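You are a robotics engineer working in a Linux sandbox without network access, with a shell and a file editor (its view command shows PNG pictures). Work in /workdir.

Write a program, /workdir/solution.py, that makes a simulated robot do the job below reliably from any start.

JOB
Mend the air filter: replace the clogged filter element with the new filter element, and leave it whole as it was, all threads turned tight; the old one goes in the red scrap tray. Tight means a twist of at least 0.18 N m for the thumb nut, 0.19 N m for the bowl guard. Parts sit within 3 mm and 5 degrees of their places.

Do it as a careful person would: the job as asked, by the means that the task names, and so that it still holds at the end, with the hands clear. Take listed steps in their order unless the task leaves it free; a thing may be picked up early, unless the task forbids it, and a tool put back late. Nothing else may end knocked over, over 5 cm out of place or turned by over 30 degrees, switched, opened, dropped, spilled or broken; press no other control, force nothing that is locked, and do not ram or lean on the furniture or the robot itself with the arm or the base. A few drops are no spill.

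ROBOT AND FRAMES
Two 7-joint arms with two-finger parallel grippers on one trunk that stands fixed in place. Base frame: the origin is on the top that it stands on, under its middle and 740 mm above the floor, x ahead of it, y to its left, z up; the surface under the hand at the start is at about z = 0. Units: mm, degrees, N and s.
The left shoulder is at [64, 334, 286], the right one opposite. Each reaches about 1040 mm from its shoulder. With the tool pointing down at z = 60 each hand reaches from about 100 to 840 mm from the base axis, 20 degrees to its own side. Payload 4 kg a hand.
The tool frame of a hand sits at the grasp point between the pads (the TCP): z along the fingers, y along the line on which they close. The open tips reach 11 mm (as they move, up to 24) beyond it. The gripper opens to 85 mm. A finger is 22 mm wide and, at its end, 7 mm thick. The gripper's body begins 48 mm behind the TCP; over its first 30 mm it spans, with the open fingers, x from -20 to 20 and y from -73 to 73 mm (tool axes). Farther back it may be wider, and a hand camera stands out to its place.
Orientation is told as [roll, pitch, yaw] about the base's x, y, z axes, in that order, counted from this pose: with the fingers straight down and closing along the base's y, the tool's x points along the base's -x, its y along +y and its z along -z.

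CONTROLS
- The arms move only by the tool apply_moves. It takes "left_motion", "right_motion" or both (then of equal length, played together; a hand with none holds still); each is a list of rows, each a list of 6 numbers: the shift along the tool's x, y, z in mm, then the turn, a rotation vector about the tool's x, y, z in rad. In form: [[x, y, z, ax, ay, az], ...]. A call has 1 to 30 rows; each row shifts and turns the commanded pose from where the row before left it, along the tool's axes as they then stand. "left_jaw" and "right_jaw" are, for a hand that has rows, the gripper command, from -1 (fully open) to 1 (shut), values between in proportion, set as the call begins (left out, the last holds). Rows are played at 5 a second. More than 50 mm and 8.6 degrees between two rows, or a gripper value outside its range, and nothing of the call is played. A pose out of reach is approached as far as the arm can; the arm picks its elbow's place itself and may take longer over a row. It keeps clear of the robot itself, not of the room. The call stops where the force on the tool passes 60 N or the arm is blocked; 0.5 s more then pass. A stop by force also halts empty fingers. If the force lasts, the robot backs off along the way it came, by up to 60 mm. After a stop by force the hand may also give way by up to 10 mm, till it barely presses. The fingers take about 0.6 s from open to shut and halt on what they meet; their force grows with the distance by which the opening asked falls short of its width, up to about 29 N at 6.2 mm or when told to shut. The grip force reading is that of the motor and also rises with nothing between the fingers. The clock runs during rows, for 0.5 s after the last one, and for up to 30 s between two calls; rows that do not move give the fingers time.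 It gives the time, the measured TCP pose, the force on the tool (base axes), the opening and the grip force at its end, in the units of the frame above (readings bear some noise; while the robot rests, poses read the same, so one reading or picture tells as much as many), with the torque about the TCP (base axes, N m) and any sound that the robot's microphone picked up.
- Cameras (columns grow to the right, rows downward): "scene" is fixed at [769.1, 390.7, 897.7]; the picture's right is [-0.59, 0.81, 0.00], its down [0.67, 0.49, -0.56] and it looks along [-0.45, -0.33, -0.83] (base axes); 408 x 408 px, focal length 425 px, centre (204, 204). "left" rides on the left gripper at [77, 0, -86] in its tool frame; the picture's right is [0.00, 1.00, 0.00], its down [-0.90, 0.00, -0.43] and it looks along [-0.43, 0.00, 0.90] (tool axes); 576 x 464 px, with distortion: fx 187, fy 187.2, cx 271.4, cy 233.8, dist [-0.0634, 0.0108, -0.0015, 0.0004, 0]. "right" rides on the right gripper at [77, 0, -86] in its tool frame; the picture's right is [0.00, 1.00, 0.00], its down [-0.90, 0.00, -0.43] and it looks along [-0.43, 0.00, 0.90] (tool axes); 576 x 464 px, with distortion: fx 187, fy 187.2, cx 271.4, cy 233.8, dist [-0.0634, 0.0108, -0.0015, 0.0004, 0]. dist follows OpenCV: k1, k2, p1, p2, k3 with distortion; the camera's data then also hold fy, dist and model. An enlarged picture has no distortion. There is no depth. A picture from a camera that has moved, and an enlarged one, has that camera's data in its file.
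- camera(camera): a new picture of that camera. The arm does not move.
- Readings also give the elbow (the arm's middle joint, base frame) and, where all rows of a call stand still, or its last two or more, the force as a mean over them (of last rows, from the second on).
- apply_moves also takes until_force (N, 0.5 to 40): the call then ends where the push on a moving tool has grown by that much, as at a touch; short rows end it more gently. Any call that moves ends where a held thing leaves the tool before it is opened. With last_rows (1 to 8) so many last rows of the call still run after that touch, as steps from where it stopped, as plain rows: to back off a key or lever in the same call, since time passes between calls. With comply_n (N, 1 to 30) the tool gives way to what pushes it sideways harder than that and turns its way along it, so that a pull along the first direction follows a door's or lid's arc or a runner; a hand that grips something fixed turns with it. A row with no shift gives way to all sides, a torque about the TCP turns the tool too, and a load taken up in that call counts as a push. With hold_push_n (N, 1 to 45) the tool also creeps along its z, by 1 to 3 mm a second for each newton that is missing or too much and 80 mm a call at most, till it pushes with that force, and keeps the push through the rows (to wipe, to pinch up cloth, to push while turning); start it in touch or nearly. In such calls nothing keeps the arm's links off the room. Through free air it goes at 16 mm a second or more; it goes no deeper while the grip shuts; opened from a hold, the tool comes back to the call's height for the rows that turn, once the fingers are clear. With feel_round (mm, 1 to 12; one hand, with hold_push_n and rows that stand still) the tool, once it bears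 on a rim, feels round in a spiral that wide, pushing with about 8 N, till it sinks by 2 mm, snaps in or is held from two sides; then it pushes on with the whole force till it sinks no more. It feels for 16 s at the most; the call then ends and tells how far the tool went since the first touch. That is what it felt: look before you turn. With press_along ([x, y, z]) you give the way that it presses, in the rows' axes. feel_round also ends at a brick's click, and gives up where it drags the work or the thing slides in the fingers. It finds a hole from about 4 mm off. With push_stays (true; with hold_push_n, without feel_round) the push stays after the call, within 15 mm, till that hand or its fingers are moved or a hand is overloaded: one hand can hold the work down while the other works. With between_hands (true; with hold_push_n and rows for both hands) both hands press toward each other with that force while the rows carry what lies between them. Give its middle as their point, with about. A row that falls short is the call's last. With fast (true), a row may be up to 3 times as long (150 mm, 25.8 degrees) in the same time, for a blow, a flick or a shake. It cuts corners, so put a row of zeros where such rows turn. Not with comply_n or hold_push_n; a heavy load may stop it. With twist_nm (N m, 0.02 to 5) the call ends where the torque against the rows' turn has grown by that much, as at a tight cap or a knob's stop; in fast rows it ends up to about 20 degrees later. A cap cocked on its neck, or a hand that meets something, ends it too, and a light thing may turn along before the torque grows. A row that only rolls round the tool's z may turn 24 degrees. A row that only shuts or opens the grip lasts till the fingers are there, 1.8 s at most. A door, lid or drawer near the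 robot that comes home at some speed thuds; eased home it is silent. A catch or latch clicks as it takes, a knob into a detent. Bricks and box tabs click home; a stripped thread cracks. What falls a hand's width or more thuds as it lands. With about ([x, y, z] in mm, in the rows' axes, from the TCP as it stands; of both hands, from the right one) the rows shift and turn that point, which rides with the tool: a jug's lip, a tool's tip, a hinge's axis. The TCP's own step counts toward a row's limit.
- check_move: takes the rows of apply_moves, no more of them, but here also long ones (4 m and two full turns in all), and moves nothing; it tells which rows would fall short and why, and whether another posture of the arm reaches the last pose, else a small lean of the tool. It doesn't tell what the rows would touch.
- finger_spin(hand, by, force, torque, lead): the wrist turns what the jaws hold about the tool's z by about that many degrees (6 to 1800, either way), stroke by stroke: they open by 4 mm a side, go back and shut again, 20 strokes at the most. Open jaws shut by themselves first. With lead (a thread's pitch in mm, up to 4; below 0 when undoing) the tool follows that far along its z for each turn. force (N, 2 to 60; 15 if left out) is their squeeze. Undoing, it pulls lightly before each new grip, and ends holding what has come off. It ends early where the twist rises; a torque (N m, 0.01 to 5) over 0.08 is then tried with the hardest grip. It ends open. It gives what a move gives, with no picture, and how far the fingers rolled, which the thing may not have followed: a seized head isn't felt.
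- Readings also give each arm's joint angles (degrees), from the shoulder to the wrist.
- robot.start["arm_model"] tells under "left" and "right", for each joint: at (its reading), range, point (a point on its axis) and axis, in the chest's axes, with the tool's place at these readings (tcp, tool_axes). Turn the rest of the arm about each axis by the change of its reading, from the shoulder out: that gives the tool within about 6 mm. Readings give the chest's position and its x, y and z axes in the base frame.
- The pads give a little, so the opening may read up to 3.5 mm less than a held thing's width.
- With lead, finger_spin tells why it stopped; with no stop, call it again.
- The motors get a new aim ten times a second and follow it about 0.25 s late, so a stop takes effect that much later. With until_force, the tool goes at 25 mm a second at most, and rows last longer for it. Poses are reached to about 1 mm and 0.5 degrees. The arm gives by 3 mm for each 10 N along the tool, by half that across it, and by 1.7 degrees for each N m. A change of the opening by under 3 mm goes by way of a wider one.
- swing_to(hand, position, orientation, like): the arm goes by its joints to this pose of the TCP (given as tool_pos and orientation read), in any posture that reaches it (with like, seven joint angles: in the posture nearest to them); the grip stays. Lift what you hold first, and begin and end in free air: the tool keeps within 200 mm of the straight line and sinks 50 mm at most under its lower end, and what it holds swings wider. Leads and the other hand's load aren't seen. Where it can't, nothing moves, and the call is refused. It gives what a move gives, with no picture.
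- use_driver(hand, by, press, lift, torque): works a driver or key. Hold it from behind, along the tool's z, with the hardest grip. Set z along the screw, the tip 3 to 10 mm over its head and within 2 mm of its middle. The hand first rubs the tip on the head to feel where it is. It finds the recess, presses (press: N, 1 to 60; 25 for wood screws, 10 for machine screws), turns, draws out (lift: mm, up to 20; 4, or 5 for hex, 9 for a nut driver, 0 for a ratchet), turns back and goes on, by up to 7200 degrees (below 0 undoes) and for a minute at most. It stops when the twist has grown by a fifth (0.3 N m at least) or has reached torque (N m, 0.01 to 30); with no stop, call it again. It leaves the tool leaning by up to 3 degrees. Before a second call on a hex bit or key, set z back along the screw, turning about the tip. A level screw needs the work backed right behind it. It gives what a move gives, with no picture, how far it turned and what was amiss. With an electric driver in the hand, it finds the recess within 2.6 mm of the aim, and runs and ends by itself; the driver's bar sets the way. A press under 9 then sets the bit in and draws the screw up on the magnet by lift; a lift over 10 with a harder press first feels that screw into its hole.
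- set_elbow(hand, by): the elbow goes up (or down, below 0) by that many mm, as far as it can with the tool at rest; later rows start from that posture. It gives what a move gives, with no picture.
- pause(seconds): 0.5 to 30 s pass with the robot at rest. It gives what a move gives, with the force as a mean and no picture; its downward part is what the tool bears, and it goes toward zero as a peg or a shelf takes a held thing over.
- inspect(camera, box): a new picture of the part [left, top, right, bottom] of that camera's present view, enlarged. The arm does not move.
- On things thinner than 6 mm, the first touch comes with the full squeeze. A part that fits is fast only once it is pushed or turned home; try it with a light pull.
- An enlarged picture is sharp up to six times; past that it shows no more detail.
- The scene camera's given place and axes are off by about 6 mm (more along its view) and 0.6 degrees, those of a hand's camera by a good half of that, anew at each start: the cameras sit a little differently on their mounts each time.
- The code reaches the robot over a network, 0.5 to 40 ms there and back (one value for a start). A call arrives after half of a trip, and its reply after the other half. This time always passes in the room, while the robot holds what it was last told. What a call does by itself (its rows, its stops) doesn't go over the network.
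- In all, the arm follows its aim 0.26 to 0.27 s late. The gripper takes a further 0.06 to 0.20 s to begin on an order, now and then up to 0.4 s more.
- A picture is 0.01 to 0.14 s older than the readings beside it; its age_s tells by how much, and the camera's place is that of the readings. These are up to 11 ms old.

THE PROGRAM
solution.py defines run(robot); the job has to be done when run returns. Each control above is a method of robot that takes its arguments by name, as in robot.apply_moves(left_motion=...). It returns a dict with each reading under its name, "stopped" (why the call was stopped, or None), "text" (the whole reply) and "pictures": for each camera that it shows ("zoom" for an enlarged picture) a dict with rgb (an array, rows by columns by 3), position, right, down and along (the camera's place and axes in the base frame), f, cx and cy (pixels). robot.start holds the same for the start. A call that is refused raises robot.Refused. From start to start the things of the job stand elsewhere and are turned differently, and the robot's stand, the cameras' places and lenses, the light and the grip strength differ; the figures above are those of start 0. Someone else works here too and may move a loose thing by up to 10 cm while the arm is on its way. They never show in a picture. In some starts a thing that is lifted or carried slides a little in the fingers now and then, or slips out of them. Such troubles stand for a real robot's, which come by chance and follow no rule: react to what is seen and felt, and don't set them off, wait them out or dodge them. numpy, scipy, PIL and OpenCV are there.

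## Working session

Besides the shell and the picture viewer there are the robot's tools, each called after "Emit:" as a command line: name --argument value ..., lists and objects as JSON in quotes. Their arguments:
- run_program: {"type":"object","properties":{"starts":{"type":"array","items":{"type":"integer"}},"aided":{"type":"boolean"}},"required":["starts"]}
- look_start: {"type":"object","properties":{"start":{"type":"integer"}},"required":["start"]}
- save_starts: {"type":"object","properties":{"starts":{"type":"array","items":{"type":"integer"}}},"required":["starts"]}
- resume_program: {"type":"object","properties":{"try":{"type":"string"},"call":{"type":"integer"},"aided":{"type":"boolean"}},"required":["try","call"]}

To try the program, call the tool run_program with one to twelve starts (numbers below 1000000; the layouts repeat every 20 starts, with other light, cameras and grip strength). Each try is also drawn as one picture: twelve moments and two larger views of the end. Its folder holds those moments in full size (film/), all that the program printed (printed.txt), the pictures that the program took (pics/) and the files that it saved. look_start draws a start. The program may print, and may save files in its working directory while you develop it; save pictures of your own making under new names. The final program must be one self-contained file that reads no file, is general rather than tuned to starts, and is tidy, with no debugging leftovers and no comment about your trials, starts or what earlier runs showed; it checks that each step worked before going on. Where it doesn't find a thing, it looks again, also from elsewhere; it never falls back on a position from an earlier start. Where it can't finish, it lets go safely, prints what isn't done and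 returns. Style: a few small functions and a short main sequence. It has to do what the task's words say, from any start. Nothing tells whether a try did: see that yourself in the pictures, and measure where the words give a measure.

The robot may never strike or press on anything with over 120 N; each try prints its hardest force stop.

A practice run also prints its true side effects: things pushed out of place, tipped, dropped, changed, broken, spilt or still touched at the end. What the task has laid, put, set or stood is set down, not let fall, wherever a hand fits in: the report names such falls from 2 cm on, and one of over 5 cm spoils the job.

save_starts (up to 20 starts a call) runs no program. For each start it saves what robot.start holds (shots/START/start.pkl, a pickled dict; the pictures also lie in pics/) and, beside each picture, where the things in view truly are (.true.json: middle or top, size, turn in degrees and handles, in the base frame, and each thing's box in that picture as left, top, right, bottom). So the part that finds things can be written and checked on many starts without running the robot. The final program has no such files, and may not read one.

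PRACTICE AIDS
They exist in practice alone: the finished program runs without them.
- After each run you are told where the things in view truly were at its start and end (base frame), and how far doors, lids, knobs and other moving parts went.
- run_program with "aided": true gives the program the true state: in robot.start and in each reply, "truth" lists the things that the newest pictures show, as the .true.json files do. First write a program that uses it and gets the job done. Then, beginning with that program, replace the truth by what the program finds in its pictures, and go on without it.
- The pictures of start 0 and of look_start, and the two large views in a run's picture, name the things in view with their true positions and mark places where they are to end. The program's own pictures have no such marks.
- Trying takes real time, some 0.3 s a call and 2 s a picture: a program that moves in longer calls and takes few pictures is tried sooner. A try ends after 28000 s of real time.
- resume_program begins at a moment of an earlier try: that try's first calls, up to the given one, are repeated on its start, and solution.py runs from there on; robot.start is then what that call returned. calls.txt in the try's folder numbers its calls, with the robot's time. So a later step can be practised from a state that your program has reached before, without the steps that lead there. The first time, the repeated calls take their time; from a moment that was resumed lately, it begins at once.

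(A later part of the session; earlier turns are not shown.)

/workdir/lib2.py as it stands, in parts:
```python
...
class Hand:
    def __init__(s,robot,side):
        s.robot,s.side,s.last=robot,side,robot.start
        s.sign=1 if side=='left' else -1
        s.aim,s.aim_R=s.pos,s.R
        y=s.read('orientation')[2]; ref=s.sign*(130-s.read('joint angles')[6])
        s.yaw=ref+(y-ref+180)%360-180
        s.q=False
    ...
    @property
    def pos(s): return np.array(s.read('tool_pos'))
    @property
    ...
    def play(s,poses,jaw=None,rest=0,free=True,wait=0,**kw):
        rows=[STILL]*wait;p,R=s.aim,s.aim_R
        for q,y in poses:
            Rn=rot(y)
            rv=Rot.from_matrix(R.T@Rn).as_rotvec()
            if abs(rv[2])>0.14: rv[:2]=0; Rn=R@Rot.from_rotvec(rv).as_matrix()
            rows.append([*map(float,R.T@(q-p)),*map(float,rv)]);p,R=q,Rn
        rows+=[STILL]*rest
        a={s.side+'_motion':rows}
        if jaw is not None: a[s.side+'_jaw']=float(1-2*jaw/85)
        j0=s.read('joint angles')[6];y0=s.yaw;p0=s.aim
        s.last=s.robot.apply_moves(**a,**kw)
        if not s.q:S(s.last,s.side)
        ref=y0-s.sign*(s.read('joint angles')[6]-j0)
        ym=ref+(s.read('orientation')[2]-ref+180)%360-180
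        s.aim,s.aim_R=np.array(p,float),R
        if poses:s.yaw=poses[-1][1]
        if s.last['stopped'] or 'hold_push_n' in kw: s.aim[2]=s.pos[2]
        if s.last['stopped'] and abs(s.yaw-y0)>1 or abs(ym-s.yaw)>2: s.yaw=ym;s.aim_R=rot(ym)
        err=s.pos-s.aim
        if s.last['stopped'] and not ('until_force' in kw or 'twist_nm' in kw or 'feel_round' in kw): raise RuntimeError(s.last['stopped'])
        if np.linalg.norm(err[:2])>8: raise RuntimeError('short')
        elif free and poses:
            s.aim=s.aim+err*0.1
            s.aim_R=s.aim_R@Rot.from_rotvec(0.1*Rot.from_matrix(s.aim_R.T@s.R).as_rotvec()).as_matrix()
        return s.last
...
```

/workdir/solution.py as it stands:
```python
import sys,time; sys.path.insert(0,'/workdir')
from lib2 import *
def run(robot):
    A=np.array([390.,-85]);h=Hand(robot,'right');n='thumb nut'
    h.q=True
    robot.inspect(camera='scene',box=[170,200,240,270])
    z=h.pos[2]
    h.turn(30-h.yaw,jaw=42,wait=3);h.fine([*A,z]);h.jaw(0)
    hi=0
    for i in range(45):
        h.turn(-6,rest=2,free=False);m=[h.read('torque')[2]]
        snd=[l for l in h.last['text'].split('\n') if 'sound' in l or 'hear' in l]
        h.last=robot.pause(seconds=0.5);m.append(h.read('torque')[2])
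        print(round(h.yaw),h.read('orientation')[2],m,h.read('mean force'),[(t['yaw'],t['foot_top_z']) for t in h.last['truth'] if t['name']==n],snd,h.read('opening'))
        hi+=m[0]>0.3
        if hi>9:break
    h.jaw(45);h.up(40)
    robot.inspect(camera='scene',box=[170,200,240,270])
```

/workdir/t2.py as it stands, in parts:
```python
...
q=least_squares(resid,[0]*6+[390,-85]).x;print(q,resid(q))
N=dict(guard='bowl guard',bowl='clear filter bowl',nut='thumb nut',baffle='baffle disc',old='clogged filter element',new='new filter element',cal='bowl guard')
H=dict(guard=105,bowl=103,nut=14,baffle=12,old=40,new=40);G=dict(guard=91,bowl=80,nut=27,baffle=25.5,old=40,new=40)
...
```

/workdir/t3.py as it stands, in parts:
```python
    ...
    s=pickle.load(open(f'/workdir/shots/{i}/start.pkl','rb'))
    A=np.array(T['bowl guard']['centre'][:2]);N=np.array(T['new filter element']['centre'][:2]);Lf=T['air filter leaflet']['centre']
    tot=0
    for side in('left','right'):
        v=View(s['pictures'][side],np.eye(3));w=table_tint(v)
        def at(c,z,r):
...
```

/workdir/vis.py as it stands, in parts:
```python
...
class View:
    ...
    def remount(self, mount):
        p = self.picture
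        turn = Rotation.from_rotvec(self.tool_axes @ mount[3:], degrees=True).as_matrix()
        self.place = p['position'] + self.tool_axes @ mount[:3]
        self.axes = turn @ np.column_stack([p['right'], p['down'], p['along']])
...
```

```bash
mkdir -p /workdir/old && cd /workdir && cat > main.py <<'E'
"""Replace the element of an air filter.

One hand takes the stack apart, parks the parts on the bench, lays the clogged element in the
scrap tray and builds the stack up again. Every part is round and is found by matching circles.
Lengths are in mm and angles in degrees.
"""
from collections import namedtuple

import cv2
import numpy as np
from scipy import ndimage
from scipy.optimize import least_squares
from scipy.signal import fftconvolve
from scipy.spatial.transform import Rotation

# rim, core: (radius, height above the foot) of the outer edge and of the hole or nub on top.
# seat: height of the foot on the filter. grip: height of the TCP above the foot.
# colour: ranges of warmth and greenness, counted from those of the bench.
Part = namedtuple('Part', 'name rim core seat grip colour pitch', defaults=[0])
GUARD = Part('bowl guard', (28, 104.5), (8, 105), 50.5, 91, ((-.9, -.2), (-.2, .1)), pitch=2)
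BOWL = Part('bowl', (24, 91), (4.75, 103), 60, 80, ((-.7, -.1), (-.2, .1)))
NUT = Part('thumb nut', (13, 14), (3.4, 14), 128, 27, ((-.3, 1.2), (.06, .45)), pitch=1)
BAFFLE = Part('baffle disc', (19.3, 9), (3.55, 12), 116, 26, ((-1.3, -.1), (.25, 1.3)))
OLD = Part('clogged element', (15, 39.5), (3.75, 40), 76, 40, ((-.15, .6), (-.2, .07)))
NEW = Part('new element', (15, 39.5), (3.75, 40), 76, 40, ((-.8, -.12), (-.2, .1)))

THREAD_LENGTH = 6
TIGHT = 0.3                 # N m, a good margin over what the job asks
STUD_TOP, BOWL_TOP, TRAY_FLOOR = 140, 163, 4
CARRY_Z, LOOK_Z = 175, 300  # heights of a carried part's foot and of the TCP while searching
SHOULDER = (64, 334)
WRIST_RANGE = 158
DOWN = np.diag([-1.0, 1.0, -1.0])
HAND_OUTLINE = np.array([(0, 40), (0, -40), (0, 70), (0, -70), (-40, 0),
                         (65, 25), (65, -25), (100, 20), (100, -20)])


class Trouble(Exception):
    """A step did not go as it should."""


def require(condition, complaint):
    if not condition:
        raise Trouble(complaint)


def distance(a, b):
    """Distance in plan."""
    return np.linalg.norm(np.asarray(a)[..., :2] - np.asarray(b)[..., :2], axis=-1)


def tool_axes(yaw, lean=0):
    return Rotation.from_euler('ZY', [yaw, lean], degrees=True).as_matrix() @ DOWN


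# ---------------------------------------------------------------- seeing

class View:
    """A picture that maps points of the room to colours; mount corrects the camera's seat."""

    def __init__(self, picture, mount=np.zeros(6)):
        self.picture = picture
        axes = np.column_stack([picture['right'], picture['down'], picture['along']])
        self.place = picture['position'] + axes @ mount[:3]
        self.axes = axes @ Rotation.from_rotvec(mount[3:], degrees=True).as_matrix()

    def pixels(self, points):
        lens = self.picture
        ray = (points - self.place) @ self.axes
        x, y = (np.clip(ray[..., i] / np.maximum(ray[..., 2], 1), -3, 3) for i in (0, 1))
        k1, k2, p1, p2, k3 = lens.get('dist', np.zeros(5))
        r2 = x * x + y * y
        gain = 1 + r2 * (k1 + r2 * (k2 + r2 * k3))
        u = x * gain + 2 * p1 * x * y + p2 * (r2 + 2 * x * x)
        v = y * gain + 2 * p2 * x * y + p1 * (r2 + 2 * y * y)
        return (np.float32(lens['cx'] + lens['f'] * u),
                np.float32(lens['cy'] + lens.get('fy', lens['f']) * v))

    def colours(self, points):
        """Black where a point lies outside the picture."""
        return cv2.remap(np.float32(self.picture['rgb']), *self.pixels(points), cv2.INTER_LINEAR)

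    def tints(self, points):
        """Warmth, greenness and lightness on a log scale, so that the light only shifts them."""
        r, g, b = np.moveaxis(np.log(cv2.blur(self.colours(points), (3, 3)) + 12), -1, 0)
        return np.dstack([r - b, g - (r + b) / 2, g])


def grid(centre, half, z, step):
    """A level square of points."""
    ticks = np.arange(-half, half + step / 2, step)
    x, y = np.meshgrid(centre[0] + ticks, centre[1] + ticks)
    return np.dstack([x, y, np.full_like(x, z)]).astype(float)


def bench_tint(view):
    tints = view.tints(grid((400, 0), 330, 0, 4)).reshape(-1, 3)
    warm = tints[(tints[:, 0] > 0.1) & (abs(tints[:, 1]) < 0.2)]
    return np.median(warm[warm[:, 0] > 0.6 * np.percentile(warm[:, 0], 85)], axis=0)


def is_bench(tints):
    warmth, green, light = np.moveaxis(tints, -1, 0)
    return (warmth > -0.23) & (warmth < 0.45) & (abs(green) < 0.14) & (light > -0.8)


def offsets(radius, step):
    """The offsets within a square kernel, as complex numbers."""
    ticks = np.arange(-int(radius / step), int(radius / step) + 1) * step
    return np.add.outer(1j * ticks, ticks)


def ring_share(mask, inner, outer, step):
    """For each point, the share of a ring round it that the mask covers."""
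    reach = abs(offsets(outer, step))
    ring = (reach >= inner) & (reach <= outer)
    return fftconvolve(mask.astype(float), ring / ring.sum(), 'same')


def circle_match(view, points, radius, step, far_side=False):
    """For each point, how well the edges follow a circle round it, from -1 to 1."""
    plan = cv2.GaussianBlur(view.colours(points), (0, 0), 1)
    edges = ((cv2.Sobel(plan, -1, 1, 0) + 1j * cv2.Sobel(plan, -1, 0, 1)) ** 2).sum(axis=2)
    edges /= abs(edges) + (0.25 * (plan.mean(axis=2) + 40)) ** 2
    offset = offsets(radius + 3 * step, step)
    ring = np.exp(-0.5 * ((abs(offset) - radius) / step) ** 2)
    away = complex(*(points.mean(axis=(0, 1)) - view.place)[:2])
    if far_side and abs(away) > 25:
        ring *= (offset / away).real <= 0  # the kernel is mirrored by the convolution
    return fftconvolve(edges, ring / ring.sum() * np.exp(-2j * np.angle(offset)), 'same').real


def best_point(score, points):
    """The highest score and where it lies, between the grid's points."""
    i, j = np.unravel_index(score.argmax(), score.shape)
    near = np.s_[max(i - 1, 0):i + 2, max(j - 1, 0):j + 2]
    weights = score[near] - score[near].min() + 1e-9
    return score[i, j], np.average(points[near][..., :2].reshape(-1, 2), 0, weights.ravel())


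def sight(view, part, around, foot, within, step=0.15):
    """Score and place of a part's top in a close picture."""
    rim, core = (grid(around, within + part.rim[0] + 2, foot + z, step)
                 for _, z in (part.rim, part.core))
    score = (circle_match(view, rim, part.rim[0], step)
             + 2 * circle_match(view, core, part.core[0], step, far_side=part is BOWL)) / 3
    return best_point(score * (distance(core, around) < within), core)


def pick_out(view, bench, part, around, foot, within, step):
    """Score and place of a part among other things: by shape, colour and the bench round it."""
    radius = part.rim[0]
    rim, core = (grid(around, within + radius + 50, foot + z, step)
                 for _, z in (part.rim, part.core))
    shape = (circle_match(view, rim, radius, step)
             + circle_match(view, core, part.core[0], step, far_side=part is BOWL)) / 2
    tints = view.tints(rim) - bench
    low, high = np.transpose(part.colour)
    coloured = ((tints[..., :2] > low) & (tints[..., :2] < high)).all(axis=2)
    face = ring_share(coloured, part.core[0] + 2, radius - 2, step)
    ground = ring_share(is_bench(tints), radius + 10, radius + 50, step)
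    inside = abs(rim[..., :2] - around[:2]).max(axis=2) < within
    return best_point(shape * np.minimum(face / 0.6, 1) * np.minimum(ground / 0.2, 1) * inside, rim)


def find_tray(view, bench):
    """The middle of the red tray, or None unless all of it shows."""
    points = grid((400, 0), 450, 25, 2)
    warmth, green, _ = np.moveaxis(view.tints(points) - bench, -1, 0)
    blobs, count = ndimage.label(ndimage.binary_opening((warmth > 0.2) & (green < -0.25)))
    if not count:
        return None
    largest = blobs == np.bincount(blobs[blobs > 0]).argmax()
    middle, sides, _ = cv2.minAreaRect(np.float32(points[largest][:, :2]))
    return np.array(middle) if 95 < min(sides) and max(sides) < 175 else None


def fit_mount(sightings, z):
    """The camera's true seat and the place of a point at height z, seen from several sides."""
    def misfits(guess):
        for picture, point in sightings:
            nominal, true = View(picture), View(picture, guess[:6])
            ray = true.axes @ nominal.axes.T @ ([*point, z] - nominal.place)
            yield from (true.place + ray * (z - true.place[2]) / ray[2])[:2] - guess[6:]

    fit = least_squares(lambda guess: [*misfits(guess), *guess[:3] / 12, *guess[3:6] / 1.4],
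                        [*np.zeros(6), *sightings[0][1]])
    return fit.x[:6], fit.x[6:], abs(fit.fun[:-6]).max()


# ---------------------------------------------------------------- moving

class Hand:
    """One arm and its camera. A pose is [x, y, z, yaw, lean]; lean tips the fingers towards
    the camera's side. The rows are steps from the commanded pose, so that pose is kept as aim."""

    def __init__(self, robot, side):
        self.robot, self.side, self.reply = robot, side, robot.start
        self.sign = 1 if side == 'left' else -1
        self.shoulder = np.multiply(SHOULDER, (1, self.sign))
        self.aim = self.pose_near(self.outward_yaw(self.place) - self.sign * self.wrist)
        self.aim_axes = self.axes
        self.load = None
        self.mount = np.zeros(6)
        picture = robot.start['pictures'][side]
        level = DOWN @ self.axes.T
        self.camera_seat = {key: level @ picture[key] for key in ('right', 'down', 'along')}
        self.camera_seat['position'] = level @ (picture['position'] - self.place)
        self.finder = View({**picture, **self.camera_seat})

    def read(self, name):
        return self.reply[f'{self.side}_{name}']

    @property
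    def place(self):
        return np.array(self.read('tool_pos'))

    @property
    def axes(self):
        return Rotation.from_euler('xyz', self.read('orientation'), degrees=True).as_matrix() @ DOWN

    @property
    def wrist(self):
        return self.read('joint angles')[6]

    def pose_near(self, yaw):
        """The measured pose, its yaw counted in the same turn as the given one."""
        axes = self.axes
        measured, lean = np.degrees([np.arctan2(-axes[0, 1], axes[1, 1]), np.arcsin(axes[2, 0])])
        return np.array([*self.place, yaw + (measured - yaw + 180) % 360 - 180, lean])

    def outward_yaw(self, spot):
        """The yaw that puts the camera on the side away from the shoulder."""
        x, y = spot[:2] - self.shoulder
        return np.degrees(np.arctan2(y, x)) + self.sign * 180

    def yaw_range(self, spot):
        """The lowest and highest yaw that the wrist allows over a spot."""
        swing = self.outward_yaw(spot) - self.outward_yaw(self.aim)
        middle = self.aim[3] + swing + self.sign * self.wrist
        return middle - WRIST_RANGE, middle + WRIST_RANGE

    def play(self, path, jaw=None, rest=0, **options):
        """Go through the poses in one call; tell whether it ended at a touch or a twist."""
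        yaw, wrist, rows = self.aim[3], self.wrist, []
        for pose in path:
            turn = Rotation.from_matrix(self.aim_axes.T @ tool_axes(*pose[3:])).as_rotvec()
            if abs(turn[2]) > np.radians(8.2):
                turn[:2] = 0
            rows.append([*map(float, self.aim_axes.T @ (pose - self.aim)[:3]), *map(float, turn)])
            self.aim_axes = self.aim_axes @ Rotation.from_rotvec(turn).as_matrix()
            self.aim = np.array(pose)
        arguments = {f'{self.side}_motion': rows + [[0.0] * 6] * rest}
        if jaw is not None:
            arguments[f'{self.side}_jaw'] = 1 - 2 * min(jaw, 85) / 85
        self.reply = self.robot.apply_moves(**arguments, **options)
        return self.take_stock(yaw - self.sign * (self.wrist - wrist), options)

    def take_stock(self, yaw, options):
        """Bring the aim in line with how a call ended, and make sure of the load."""
        stop = self.reply['stopped'] or ''
        pose = self.pose_near(yaw if stop else self.aim[3])
        failed = any(words in stop for words in ('limit', 'blocked', 'left the tool'))
        failed |= distance(pose, self.aim) > 12 or not stop and abs(pose - self.aim)[3] > 6
        if failed or 'measured' in stop:
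            self.aim, self.aim_axes = pose, self.axes
        elif stop or 'hold_push_n' in options:
            turned = pose[3] - self.aim[3] if 'twist_nm' in options and stop else 0
            self.aim[2:4] = pose[2], self.aim[3] + turned
            self.aim_axes = tool_axes(turned) @ DOWN @ self.aim_axes
        if self.load and not self.holds(self.load):
            name, self.load = self.load.name, None
            raise Trouble(f'the {name} slipped out of the fingers')
        require(not failed, stop or 'a pose is out of reach')
        return bool(stop)

    def holds(self, part):
        return -5 < self.read('opening') - 2 * part.rim[0] < 3.5

    def glide(self, goal, jaw=None):
        """A straight move through free air, eased at both ends."""
        start, span = self.aim.copy(), goal - self.aim
        count = int(1.6 * max(np.linalg.norm(span[:3]) / 48, np.linalg.norm(span[3:]) / 8)) + 1
        path = [start + span * (1 - np.cos(np.pi * i / count)) / 2 for i in range(1, count + 1)]
        for i in range(0, count, 30):
            self.play(path[i:i + 30], jaw)
        drift = Rotation.from_matrix(self.aim_axes.T @ self.axes).as_rotvec()
        self.aim_axes = self.aim_axes @ Rotation.from_rotvec(0.2 * drift).as_matrix()
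        self.aim[:3] += 0.2 * (self.place - self.aim[:3])

    def rise_to(self, z):
        self.glide(np.r_[self.aim[:2], z, self.aim[3:]])

    def travel(self, spot, z, yaw=None, lean=0, jaw=None):
        """Up over everything on the bench, across to the spot and down to z."""
        clear = CARRY_Z + (self.load.grip if self.load else 25)
        if self.aim[2] < clear - 3:
            self.rise_to(clear)
        if yaw is None:
            yaw = np.clip(self.aim[3], *self.yaw_range(spot))
        self.glide(np.r_[spot, max(z, clear), yaw, lean], jaw)
        if z < clear:
            self.rise_to(z)

    def settle(self, spot, z, within=0.6):
        """Trim away what the joints' friction leaves of a move."""
        for _ in range(6):
            error = np.r_[spot, z] - self.place
            if max(np.linalg.norm(error[:2]), abs(error[2]) / 1.5) < within:
                return
            self.glide(self.aim + [*(0.7 * error), 0, 0])

    def feel_to(self, spot, z, force):
        """Go slowly up or down; tell whether something stopped the hand on the way."""
        goal = np.r_[spot, z, self.aim[3:]]
        count = min(int(abs(z - self.aim[2]) / 4.5) + 1, 30)
        return self.play(np.linspace(self.aim, goal, count + 1)[1:], until_force=force)

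    def roll(self, angle, climb=0, step=23, **options):
        """Turn about the fingers' axis; tell how far it went."""
        start = self.aim.copy()
        count = min(int(abs(angle) / step) + 1, 30)
        self.play(np.linspace(start, start + [0, 0, climb, angle, 0], count + 1)[1:], **options)
        return abs(self.aim[3] - start[3])

    def grasp(self, part):
        """Shut the fingers; tell whether they have the part."""
        self.play([], jaw=0, rest=1)
        if self.holds(part):
            self.load = part
        else:
            self.release(part)
        return self.load is part

    def release(self, part, gap=16):
        self.load = None
        self.play([], jaw=2 * part.rim[0] + gap, rest=1)

    def look(self):
        return View(self.robot.camera(camera=self.side)['pictures'][self.side], self.mount)

    def zoom(self, spot, z, half):
        """An enlarged picture of a level square."""
        corners = (grid(spot, half, z, half) - self.place) @ self.axes @ DOWN
        u, v = self.finder.pixels(corners)
        height, width = self.finder.picture['rgb'].shape[:2]
        box = np.clip([u.min(), v.min(), u.max(), v.max()],
                      [0, 0, 40, 40], [width - 41, height - 41, width - 1, height - 1])
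        reply = self.robot.inspect(camera=self.side, box=[int(edge) for edge in box])
        return View(reply['pictures']['zoom'], self.mount)

    def look_down(self, spot, z=LOOK_Z):
        """Bring the camera as nearly over the spot as the arm reaches."""
        reach = distance(spot, self.shoulder)
        over = np.clip(reach - self.camera_seat['position'][0] * -1, 220, 600) / reach
        self.travel(self.shoulder + (spot - self.shoulder) * over, z, self.outward_yaw(spot))

    def load_offset(self):
        """Where the top of the load shows from the TCP, or None if it is far from there."""
        part = self.load
        view = self.zoom(self.place, self.place[2] - part.grip + part.core[1], part.rim[0] + 8)
        view = View({**view.picture, **self.camera_seat}, self.mount)
        score, offset = sight(view, part, (0, 0), -part.grip, within=7)
        return offset if score > 0.3 else None


# ---------------------------------------------------------------- the job

class Job:
    """The working hand, the filter's axis and where each part was last seen."""

    def __init__(self, robot):
        self.robot = robot
        self.hand = self.bench = self.axis = None
        self.places = {}
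        self.on_filter = {GUARD, BOWL, NUT, BAFFLE, OLD}

    def get_ready(self):
        """Find the filter, give the job to the hand on its side and move the other one away."""
        hands = [Hand(self.robot, side) for side in ('left', 'right')]
        views = [View(self.robot.start['pictures'][hand.side]) for hand in hands]
        benches = [bench_tint(view) for view in views]
        for x in (300, 450, None):
            score, self.axis = max((pick_out(view, bench, GUARD, (420, 0), GUARD.seat, 300, 1.5)
                                    for view, bench in zip(views, benches)), key=lambda s: s[0])
            if score > 0.3:
                break
            require(x, 'the filter is not to be seen')
            for hand in hands:
                hand.travel(np.array([x, hand.sign * 170]), 400)
            views = [hand.look() for hand in hands]
        worker = int(self.axis[1] < 0)
        self.hand, self.bench, idle = hands[worker], benches[worker], hands[1 - worker]
        idle.travel(np.array([350, idle.sign * 300]), 440)
        self.places[NEW] = max((pick_out(view, bench, NEW, (420, 0), 0, 400, 1.5)
                                for view, bench in zip(views, benches)), key=lambda s: s[0])[1]

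    def calibrate(self):
        """Look at the guard from several sides, to learn the filter's axis and the camera's seat."""
        hand, top, sightings = self.hand, GUARD.seat + GUARD.core[1], []
        hand.mount = np.zeros(6)
        hand.look_down(self.axis)
        for back in (None, 10, WRIST_RANGE, 2 * WRIST_RANGE):
            if back:
                hand.travel(self.axis, top + 45, hand.yaw_range(self.axis)[1] - back, jaw=85)
            view = hand.zoom(self.axis, top, 45)
            score, point = sight(view, GUARD, self.axis, GUARD.seat, within=18)
            require(score > 0.35, 'the top of the guard is not to be made out')
            sightings.append((view.picture, point))
            mount, self.axis, misfit = fit_mount(sightings, top)
        require(misfit < 1, 'the views of the guard do not agree')
        hand.mount = mount

    def room(self, view, around, half, part):
        """A function that tells how much bare bench there is round points, but for the part."""
        step = 3
        points = grid(around, half, 0, step)
        bare = ndimage.median_filter(is_bench(view.tints(points) - self.bench), 5)
        if part in self.places and not self.hand.load:
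            bare |= distance(points, self.places[part]) < 1.5 * part.rim[0] + 15
        for other, place in self.places.items():
            if other is not part:
                bare &= distance(points, place) > other.rim[0] + 10
        depth = ndimage.distance_transform_edt(bare) - ndimage.distance_transform_edt(~bare)
        return lambda at: step * ndimage.map_coordinates(
            depth, np.moveaxis((at - points[0, 0, :2])[..., ::-1] / step, -1, 0),
            order=1, mode='nearest')

    def roomiest_yaw(self, room, spot):
        """The yaw at which fingers and camera stay farthest from other things."""
        def crowding(yaw):
            gaps = room(spot + HAND_OUTLINE @ tool_axes(yaw)[:2, :2].T)
            return (np.maximum(40 - gaps, 0) ** 2).sum() + abs(yaw - self.hand.aim[3]) / 2
        return min(np.linspace(*self.hand.yaw_range(spot), 36)[1:-1], key=crowding)

    def viewpoints(self, first):
        """The given spot, then spots all over the bench, the nearest first."""
        spots = [np.array([x, self.axis[1] + self.hand.sign * y])
                 for x in (150, 350, 550, 750) for y in (-50, 180)]
        return [first, *sorted(spots, key=lambda spot: distance(spot, first))]

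    def find(self, part):
        """Search the bench until the part stands under the camera; give that picture."""
        for spot in self.viewpoints(self.places[part]):
            for _ in range(3):
                self.hand.look_down(spot)
                view = self.hand.zoom(spot, 0, 165)
                score, seen = pick_out(view, self.bench, part, spot, 0, 140, 0.7)
                if score < 0.3:
                    break
                self.places[part] = seen
                if distance(seen, spot) < 25:
                    return view
                spot = seen
        raise Trouble(f'the {part.name} is not to be seen')

    def pick_up(self, part):
        """Take a part from the bench; give how far it sits from the TCP along the tool's x."""
        hand = self.hand
        view = self.find(part)
        spot = self.places[part]
        reach = distance(spot, hand.shoulder)
        if reach < 660:
            yaw, lean = self.roomiest_yaw(self.room(view, spot, 150, part), spot), 0
        else:
            yaw, lean = hand.outward_yaw(spot), np.degrees(np.arcsin(min((reach - 630) / 310, .7)))
        hand.travel(spot, part.core[1] + 45, yaw, lean, jaw=2 * part.rim[0] + 26)
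        view = hand.zoom(spot, part.core[1], part.rim[0] + 15)
        score, spot = sight(view, part, spot, 0, within=12)
        require(score > 0.35, f'the {part.name} is no longer where it was')
        self.places[part] = spot
        aim, z = spot - 10 * tool_axes(yaw, lean)[:2, 2], part.grip + lean / 10
        require(not hand.feel_to(aim, z + 1, 6), f'something is in the way to the {part.name}')
        hand.settle(aim, z)
        offset = (spot - hand.place[:2]) @ hand.axes[:2, 0]
        require(hand.grasp(part), f'the fingers missed the {part.name}')
        if lean:
            self.park()
            return self.pick_up(part)
        return offset

    def set_down(self, spot, floor, yaw=None):
        """Lower the load until it stands, let go and rise."""
        hand, part = self.hand, self.hand.load
        hand.travel(spot, floor + part.grip + 25, yaw, hand.aim[4])
        touched = hand.feel_to(spot, floor + part.grip - 12, 3)
        require(touched, f'the {part.name} did not come to stand')
        self.places[part] = hand.place[:2]
        hand.release(part, gap=24)
        hand.rise_to(CARRY_Z + 25)

    def park(self):
        """Set the load down on a free patch of the bench, on the hand's own side of the filter."""
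        hand, part = self.hand, self.hand.load
        lookout = self.axis + [0, hand.sign * 100]
        hand.travel(lookout, CARRY_Z + part.grip, hand.sign * 270, hand.aim[4])
        room = self.room(hand.look(), lookout, 360, part)
        spots = grid(lookout, 300, 0, 10)[..., :2].reshape(-1, 2)
        reach = distance(spots, hand.shoulder)
        spots = spots[(reach > 250) & (reach < 600) & (hand.sign * (spots - self.axis)[:, 1] > 0)]
        spot = spots[(np.minimum(room(spots), 95) - distance(spots, self.axis) / 10).argmax()]
        require(room(spot[None]) > 45, f'there is no free place for the {part.name}')
        self.set_down(spot, 0, self.roomiest_yaw(room, spot))

    def scrap(self):
        """Stand the load in the middle of the tray."""
        hand, middle = self.hand, None
        for spot in self.viewpoints(self.axis):
            hand.look_down(spot)
            middle = find_tray(hand.look(), self.bench)
            if middle is not None:
                break
        require(middle is not None, 'the scrap tray is not to be seen')
        hand.look_down(middle, CARRY_Z + hand.load.grip)
        middle = find_tray(hand.look(), self.bench)
        require(middle is not None, 'the scrap tray is no longer where it was')
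        self.set_down(middle, TRAY_FLOOR)

    def regrip(self, part, turned_up, end):
        """Let go, roll to one end of the wrist's range and grip the part where it now is."""
        hand = self.hand
        z = part.seat + part.grip + np.clip(turned_up * part.pitch / 360, 0, THREAD_LENGTH)
        hand.release(part, gap=14)
        hand.roll(hand.yaw_range(self.axis)[end] - hand.aim[3], z - hand.aim[2])
        hand.settle(self.axis, z, within=1)
        require(hand.grasp(part), f'the fingers lost the {part.name}')

    def is_fast(self):
        """Pull lightly to tell whether the thread holds the load."""
        return self.hand.feel_to(self.hand.aim[:2], self.hand.aim[2] + 12, 6)

    def unscrew(self, part):
        hand, whole = self.hand, 360 * THREAD_LENGTH / part.pitch
        turned = hand.roll(12, step=3)
        while turned < 2 * whole:
            stroke = min(hand.yaw_range(self.axis)[1] - hand.aim[3], max(whole + 40 - turned, 120))
            turned += hand.roll(stroke, np.clip(whole - turned, 0, stroke) * part.pitch / 360)
            if turned > whole and not self.is_fast():
                return
            self.regrip(part, turned, end=0)
        raise Trouble(f'the {part.name} does not come off')

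    def screw_tight(self, part):
        """Run the part down its thread, then tighten it in small steps, feeling the twist."""
        hand, whole = self.hand, 360 * THREAD_LENGTH / part.pitch
        turned = hand.roll(-90, hold_push_n=4, twist_nm=0.2)
        self.regrip(part, whole - turned, end=1)
        turned += hand.roll(-300, hold_push_n=4, twist_nm=0.2)
        require(self.is_fast(), f'the thread of the {part.name} did not catch')
        self.regrip(part, whole - turned, end=1)
        twist, firm_steps, feel_until = 0, 0, 0
        while twist < 1.5 * TIGHT and firm_steps < 5:
            require(turned < whole + 720, f'the {part.name} does not get tight')
            stroke = hand.aim[3] - hand.yaw_range(self.axis)[0]
            if stroke < 8:
                self.regrip(part, whole - turned, end=1)
            elif feel_until <= turned < whole - 40:
                stroke = min(stroke, whole - 35 - turned)
                turned += hand.roll(-stroke, -stroke * part.pitch / 360, twist_nm=0.2)
                feel_until = turned + 15 * bool(hand.reply['stopped'])
            else:
                stroke = 3 if twist > 0.08 else 7
                turned += hand.roll(-stroke, -stroke * part.pitch / 360, rest=2)
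                twist = hand.read('torque')[2]
                firm_steps += twist > TIGHT
                if twist > 0.12:
                    feel_until = turned + 15
        require(turned > whole - 300, f'the {part.name} jammed on its thread')

    def pull_off(self, part):
        """Grip a part on the filter, undo it and lift it clear; tell whether it was there."""
        hand, z = self.hand, part.seat + part.grip
        yaw = hand.yaw_range(self.axis)[0] if part.pitch else None
        hand.travel(self.axis, z + 40, yaw, jaw=2 * part.rim[0] + 20)
        require(not hand.feel_to(self.axis, z + 1, 6), f'something is in the way to the {part.name}')
        hand.settle(self.axis, z)
        self.places[part] = self.axis
        if not hand.grasp(part):
            return False
        if part.pitch:
            self.unscrew(part)
        stuck = hand.feel_to(self.axis, CARRY_Z + part.grip, 15)
        require(not stuck, f'the {part.name} sticks on the filter')
        return True

    def lower_on(self, part, offset):
        """Bring the load over the filter, see that it has not slid, and lower it to its rest."""
        hand, as_gripped = self.hand, self.hand.load_offset()
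        require(as_gripped is not None and distance(as_gripped, (0, 0)) < 4,
                f'the {part.name} sits badly in the fingers')
        yaw = np.clip(hand.aim[3], *np.add(hand.yaw_range(self.axis), (110, 0)))
        spot = self.axis - offset * tool_axes(yaw)[:2, 0]
        above = (BOWL_TOP if part is GUARD else STUD_TOP) + 8 + part.grip
        hand.travel(spot, CARRY_Z + part.grip, yaw)
        now = hand.load_offset()
        require(now is not None and distance(now, as_gripped) < 0.7,
                f'the {part.name} slid in the fingers')
        hand.rise_to(above)
        hand.settle(spot, above)
        rest = part.seat + part.grip + THREAD_LENGTH * bool(part.pitch)
        hand.feel_to(spot, rest - 6, 5)
        for _ in range(2):
            if hand.place[2] > rest + 1.5:
                hand.play([], rest=2, hold_push_n=5, feel_round=3)
        require(abs(hand.place[2] - rest) < 2, f'the {part.name} does not go down to its place')

    def take_off(self, part):
        """Move a part from the filter, or from where it fell, to the bench or the tray."""
        if part not in self.on_filter or not self.pull_off(part):
            self.on_filter.discard(part)
            self.pick_up(part)
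        self.scrap() if part is OLD else self.park()
        self.on_filter.discard(part)

    def put_on(self, part):
        """Fetch a part, seat it on the filter and tighten it if it has a thread."""
        if part in self.on_filter:
            self.take_off(part)
        self.lower_on(part, self.pick_up(part))
        self.on_filter.add(part)
        del self.places[part]
        if part.pitch:
            self.screw_tight(part)
        self.hand.release(part)
        self.hand.rise_to(CARRY_Z + 25)

    def recover(self):
        """Get the hand empty and clear after a step went wrong."""
        hand, part = self.hand, self.hand.load
        if part:
            try:
                if not hand.feel_to(hand.aim[:2], CARRY_Z + part.grip, 10):
                    self.on_filter.discard(part)
                    self.park()
            except Trouble as trouble:
                print(f'Could not park the {part.name}: {trouble}.')
        if hand.load:
            hand.feel_to(hand.aim[:2], part.grip - 10, 3)
            hand.release(part)
        hand.rise_to(max(hand.aim[2], CARRY_Z + 25))

    def insist(self, step, *arguments, tries=6):
        """Do a step, starting it afresh whenever it goes wrong."""
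        for left in reversed(range(tries)):
            try:
                return step(*arguments)
            except Trouble as trouble:
                print(f'Trouble: {trouble}.')
                self.recover()
                require(left, str(trouble))


def run(robot):
    job = Job(robot)
    steps = [(f'take off the {part.name}', job.take_off, part)
             for part in (GUARD, BOWL, NUT, BAFFLE, OLD)]
    steps += [(f'fit the {part.name}', job.put_on, part) for part in (NEW, BAFFLE, NUT, BOWL, GUARD)]
    try:
        job.get_ready()
        job.insist(job.calibrate)
        while steps:
            job.insist(*steps[0][1:])
            del steps[0]
        job.hand.rise_to(LOOK_Z)
        print('The filter is mended.')
    except (Trouble, robot.Refused) as trouble:
        print(f'Stopped, as {trouble}. Not done: ' + ', '.join(step[0] for step in steps) + '.')
E
cat > dbg.py <<'E'


# ---- development logging
import time as _t, traceback as _tb, sys as _s
class _Proxy:
    def __init__(s, robot): s._r = robot; s.start = robot.start; s.Refused = robot.Refused; s.n = 0; s.t0=_t.time()
    def __getattr__(s, name):
        def call(**kw):
            s.n += 1
            who = []; f = _s._getframe(1)
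            while f and len(who) < 5 and f.f_code.co_name not in ('insist', 'run'):
                who.append(f.f_code.co_name); f = f.f_back
            r = getattr(s._r, name)(**kw)
            h = kw.get('camera') or ('left' if 'left_motion' in kw else 'right')
            if name == 'apply_moves':
                hand = _s._getframe(1).f_locals.get('self')
                print(s.n, r['clock'], '/'.join(who[:0:-1]), len(kw[h + '_motion']), r[h + '_tool_pos'], 'e', np.round(np.array(r[h + '_tool_pos']) - hand.aim[:3], 1).tolist(), r[h + '_orientation'], 'j7', r[h + '_joint angles'][6],
                      'F', r.get(h + '_mean force', r[h + '_ft_force']), 'M', r[h + '_torque'][2], 'op', r[h + '_opening'], (r['stopped'] or '').split('): ')[-1][:150],
                      {k: v for k, v in r.items() if not k.startswith(('left', 'right', 'chest', 'clock', 'text', 'truth', 'pictures', 'stopped'))} or '')
            else: print(s.n, name, '/'.join(who[::-1]), f'real {_t.time()-s.t0:.0f}')
            return r
        return call
def _log(fn):
    def g(*a, **k):
        r = fn(*a, **k)
        print('   >', fn.__name__, [x.name for x in a if isinstance(x, Part)], [np.round(x, 2).tolist() for x in r] if isinstance(r, tuple) else r)
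        return r
    return g
for _n in ('sight', 'pick_out', 'find_tray', 'fit_mount', 'bench_tint'): globals()[_n] = _log(globals()[_n])
_run = run
def run(robot): _run(_Proxy(robot))
E
cat > t4.py <<'E'
from main import *
import pickle,glob,json
np.set_printoptions(precision=2,suppress=True,linewidth=200)
print(tool_axes(0,20))
for i in range(20):
    T={}
    for f in glob.glob(f'/workdir/shots/{i}/pics/*.true.json'):
        for t in json.load(open(f))['things']: T[t['name']]=t
    s=pickle.load(open(f'/workdir/shots/{i}/start.pkl','rb'))
    A=np.array(T['bowl guard']['centre'][:2]);N=np.array(T['new filter element']['centre'][:2])
    o=f'{i}'
    for side in('left','right'):
        v=View(s['pictures'][side]);b=bench_tint(v)
        sc,p=pick_out(v,b,GUARD,(420,0),GUARD.seat,300,1.5);s2,p2=pick_out(v,b,NEW,(420,0),0,400,1.5)
        o+=f' | {sc:.2f} {(p-A).round()} {s2:.2f} {(p2-N).round()} {find_tray(v,b)}'
    print(o)
E
python3 t4.py
```

```text
[[-0.94  0.   -0.34]
 [ 0.    1.    0.  ]
 [ 0.34  0.   -0.94]]
0 | 0.73 [-0.  0.] 0.84 [-1. -1.] [125.  85.] | 0.73 [-2. -4.] 0.63 [-296.  -96.] [123.  82.]
1 | 0.74 [-0. -3.] 0.86 [-0. -2.] [173.  82.] | 0.73 [1. 0.] 0.87 [ 1. -3.] [186.  86.]
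2 | 0.78 [ 0. -2.] 0.70 [ 2. -3.] [226.  82.] | 0.80 [4. 5.] 0.81 [7. 5.] [228.  90.]
3 | 0.73 [-3. -5.] 0.88 [-3. -5.] [619. -91.] | 0.65 [-4. -3.] 0.87 [-5. -3.] [619. -88.]
4 | 0.68 [ 4. -1.] 0.83 [5. 0.] [629. -87.] | 0.77 [ 2. -1.] 0.87 [ 2. -0.] [621. -87.]
5 | 0.77 [-0.  1.] 0.91 [2. 0.] [619. -86.] | 0.69 [ 2. -2.] 0.89 [-1. -4.] [627. -88.]
6 | 0.71 [-2.  0.] 0.84 [-5. -1.] [172.  84.] | 0.78 [-0.  2.] 0.81 [-1. -0.] None
7 | 0.72 [-2. -6.] 0.66 [-164.  127.] [169.  76.] | 0.77 [-2.  1.] 0.85 [-3. -3.] None
8 | 0.75 [-1.  6.] 0.92 [5. 1.] [616. -81.] | 0.61 [ 0. -2.] 0.61 [ 204. -179.] [624. -87.]
9 | 0.76 [-2.  1.] 0.86 [-3.  3.] [619. -84.] | 0.66 [ 1. -6.] 0.88 [ 1. -5.] [621. -90.]
10 | 0.74 [ -5. -11.] 0.92 [-10.  -8.] [622. -94.] | 0.70 [-3.  2.] 0.93 [-4.  1.] [621. -83.]
11 | 0.74 [ 4. -5.] 0.88 [ 3. -4.] [630. -91.] | 0.71 [-2.  4.] 0.85 [-4.  3.] [622. -81.]
12 | 0.67 [-2.  1.] 0.91 [-2. -0.] [620. -83.] | 0.75 [ 2. -1.] 0.92 [ 1. -2.] [624. -87.]
13 | 0.64 [-5.  2.] 0.76 [-9.  2.] [220.  86.] | 0.80 [ 2. -2.] 0.88 [ 2. -3.] [223.  83.]
14 | 0.75 [ 1. -2.] 0.64 [135.  37.] [622. -87.] | 0.80 [2. 3.] 0.90 [3. 3.] [621.48 -80.96]
15 | 0.75 [-0. -4.] 0.92 [-0. -4.] None | 0.73 [ 1. -1.] 0.92 [-1. -2.] None
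16 | 0.71 [-2. -3.] 0.83 [-2. -3.] [624. -89.] | 0.63 [-0.  5.] 0.91 [-2.  6.] [621. -79.]
17 | 0.77 [ 1. -5.] 0.88 [-1. -4.] [625. -89.] | 0.78 [-0. -0.] 0.81 [ 1. -1.] [622. -86.]
18 | 0.69 [3. 3.] 0.83 [5. 4.] [632. -83.] | 0.76 [-5. -5.] 0.89 [-5. -5.] [614. -91.]
19 | 0.64 [-0.  3.] 0.88 [5. 5.] [619. -82.] | 0.70 [0. 1.] 0.85 [2. 0.] [625. -82.]
```

```bash
cd /workdir && python3 - <<'E'
s=open('main.py').read()
def rep(a,b):
    global s
    assert s.count(a)==1,(a,s.count(a)); s=s.replace(a,b)
a=s.index("# colour: ranges");b=s.index("THREAD_LENGTH =")
s=s[:a]+'''# colour: ranges of warmth, greenness and lightness, counted from those of the bench.
Part = namedtuple('Part', 'name rim core seat grip colour pitch', defaults=[0])
GUARD = Part('bowl guard', (28, 104.5), (8, 105), 50.5, 91, ((-.9, -.2), (-.2, .1), (-1.3, .5)), 2)
BOWL = Part('bowl', (24, 91), (4.75, 103), 60, 80, ((-.7, -.1), (-.2, .1), (-.6, .6)))
NUT = Part('thumb nut', (13, 14), (3.4, 14), 128, 27, ((-.3, 1.2), (.06, .45), (-1.3, .8)), 1)
BAFFLE = Part('baffle disc', (19.3, 9), (3.55, 12), 116, 26, ((-1.3, -.1), (.25, 1.3), (-1.3, .5)))
OLD = Part('clogged element', (15, 39.5), (3.75, 40), 76, 40, ((-.15, .6), (-.2, .07), (-1.8, -.2)))
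NEW = Part('new element', (15, 39.5), (3.75, 40), 76, 40, ((-.8, -.12), (-.2, .1), (-.3, 1)))

'''+s[b:]
rep("((tints[..., :2] > low) & (tints[..., :2] < high))","((tints > low) & (tints < high))")
rep("reach - self.camera_seat['position'][0] * -1","reach + self.camera_seat['position'][0]")
rep('''        for back in (None, 10, WRIST_RANGE, 2 * WRIST_RANGE):
            if back:
                hand.travel(self.axis, top + 45, hand.yaw_range(self.axis)[1] - back, jaw=85)
''','''        for turn in (None, 240, 120, 0):
            if turn is not None:
                hand.travel(self.axis, top + 45, hand.yaw_range(self.axis)[0] + turn, jaw=85)
''')
a=s.index("        hand, middle = self.hand, None");b=s.index("    def regrip")
s=s[:a]+'''        hand = self.hand
        for spot in self.viewpoints(self.tray):
            for _ in range(3):
                hand.look_down(spot, CARRY_Z + hand.load.grip)
                middle = find_tray(hand.look(), self.bench)
                if middle is None:
                    break
                if distance(middle, spot) < 25:
                    return self.set_down(middle, TRAY_FLOOR)
                spot = self.tray = middle
        raise Trouble('the scrap tray is not to be seen')

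'''+s[b:]
rep('''    middle, sides, _ = cv2.minAreaRect(np.float32(points[largest][:, :2]))
    return np.array(middle) if 95 < min(sides) and max(sides) < 175 else None''','''    middle, sides, _ = cv2.minAreaRect(np.float32(points[largest][:, :2]))
    return np.array(middle) if 50 < min(sides) and max(sides) < 190 else None''')
rep('''The middle of the red tray, or None unless all of it shows.''','''The middle of what shows of the red tray, or None.''')
rep("self.hand = self.bench = self.axis = None","self.hand = self.bench = self.axis = self.tray = None")
rep('''
    def calibrate''','''        trays = [find_tray(view, bench) for view, bench in zip(views, benches)]
        self.tray = next(spot for spot in (*trays, self.axis) if spot is not None)

    def calibrate''')
rep("hand.travel(lookout, CARRY_Z + part.grip, hand.sign * 270, hand.aim[4])","""sideways = np.clip(hand.sign * 270, *hand.yaw_range(lookout))
        hand.travel(lookout, CARRY_Z + part.grip, sideways, hand.aim[4])""")
open('main.py','w').write(s)
E
python3 t4.py | cut -c1-150 | sed -n '1p;8p;9p;15p;16p'; cat main.py dbg.py > solution.py
```

```text
[[-0.94  0.   -0.34]
4 | 0.68 [ 4. -1.] 0.83 [5. 0.] [629. -87.] | 0.77 [ 2. -1.] 0.87 [ 2. -0.] [621. -87.]
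5 | 0.77 [-0.  1.] 0.91 [2. 0.] [619. -86.] | 0.69 [ 2. -2.] 0.89 [-1. -4.] [627. -88.]
11 | 0.74 [ 4. -5.] 0.88 [ 3. -4.] [630. -91.] | 0.71 [-2.  4.] 0.85 [-4.  3.] [622. -81.]
12 | 0.67 [-2.  1.] 0.91 [-2. -0.] [620. -83.] | 0.75 [ 2. -1.] 0.92 [ 1. -2.] [624. -87.]
```

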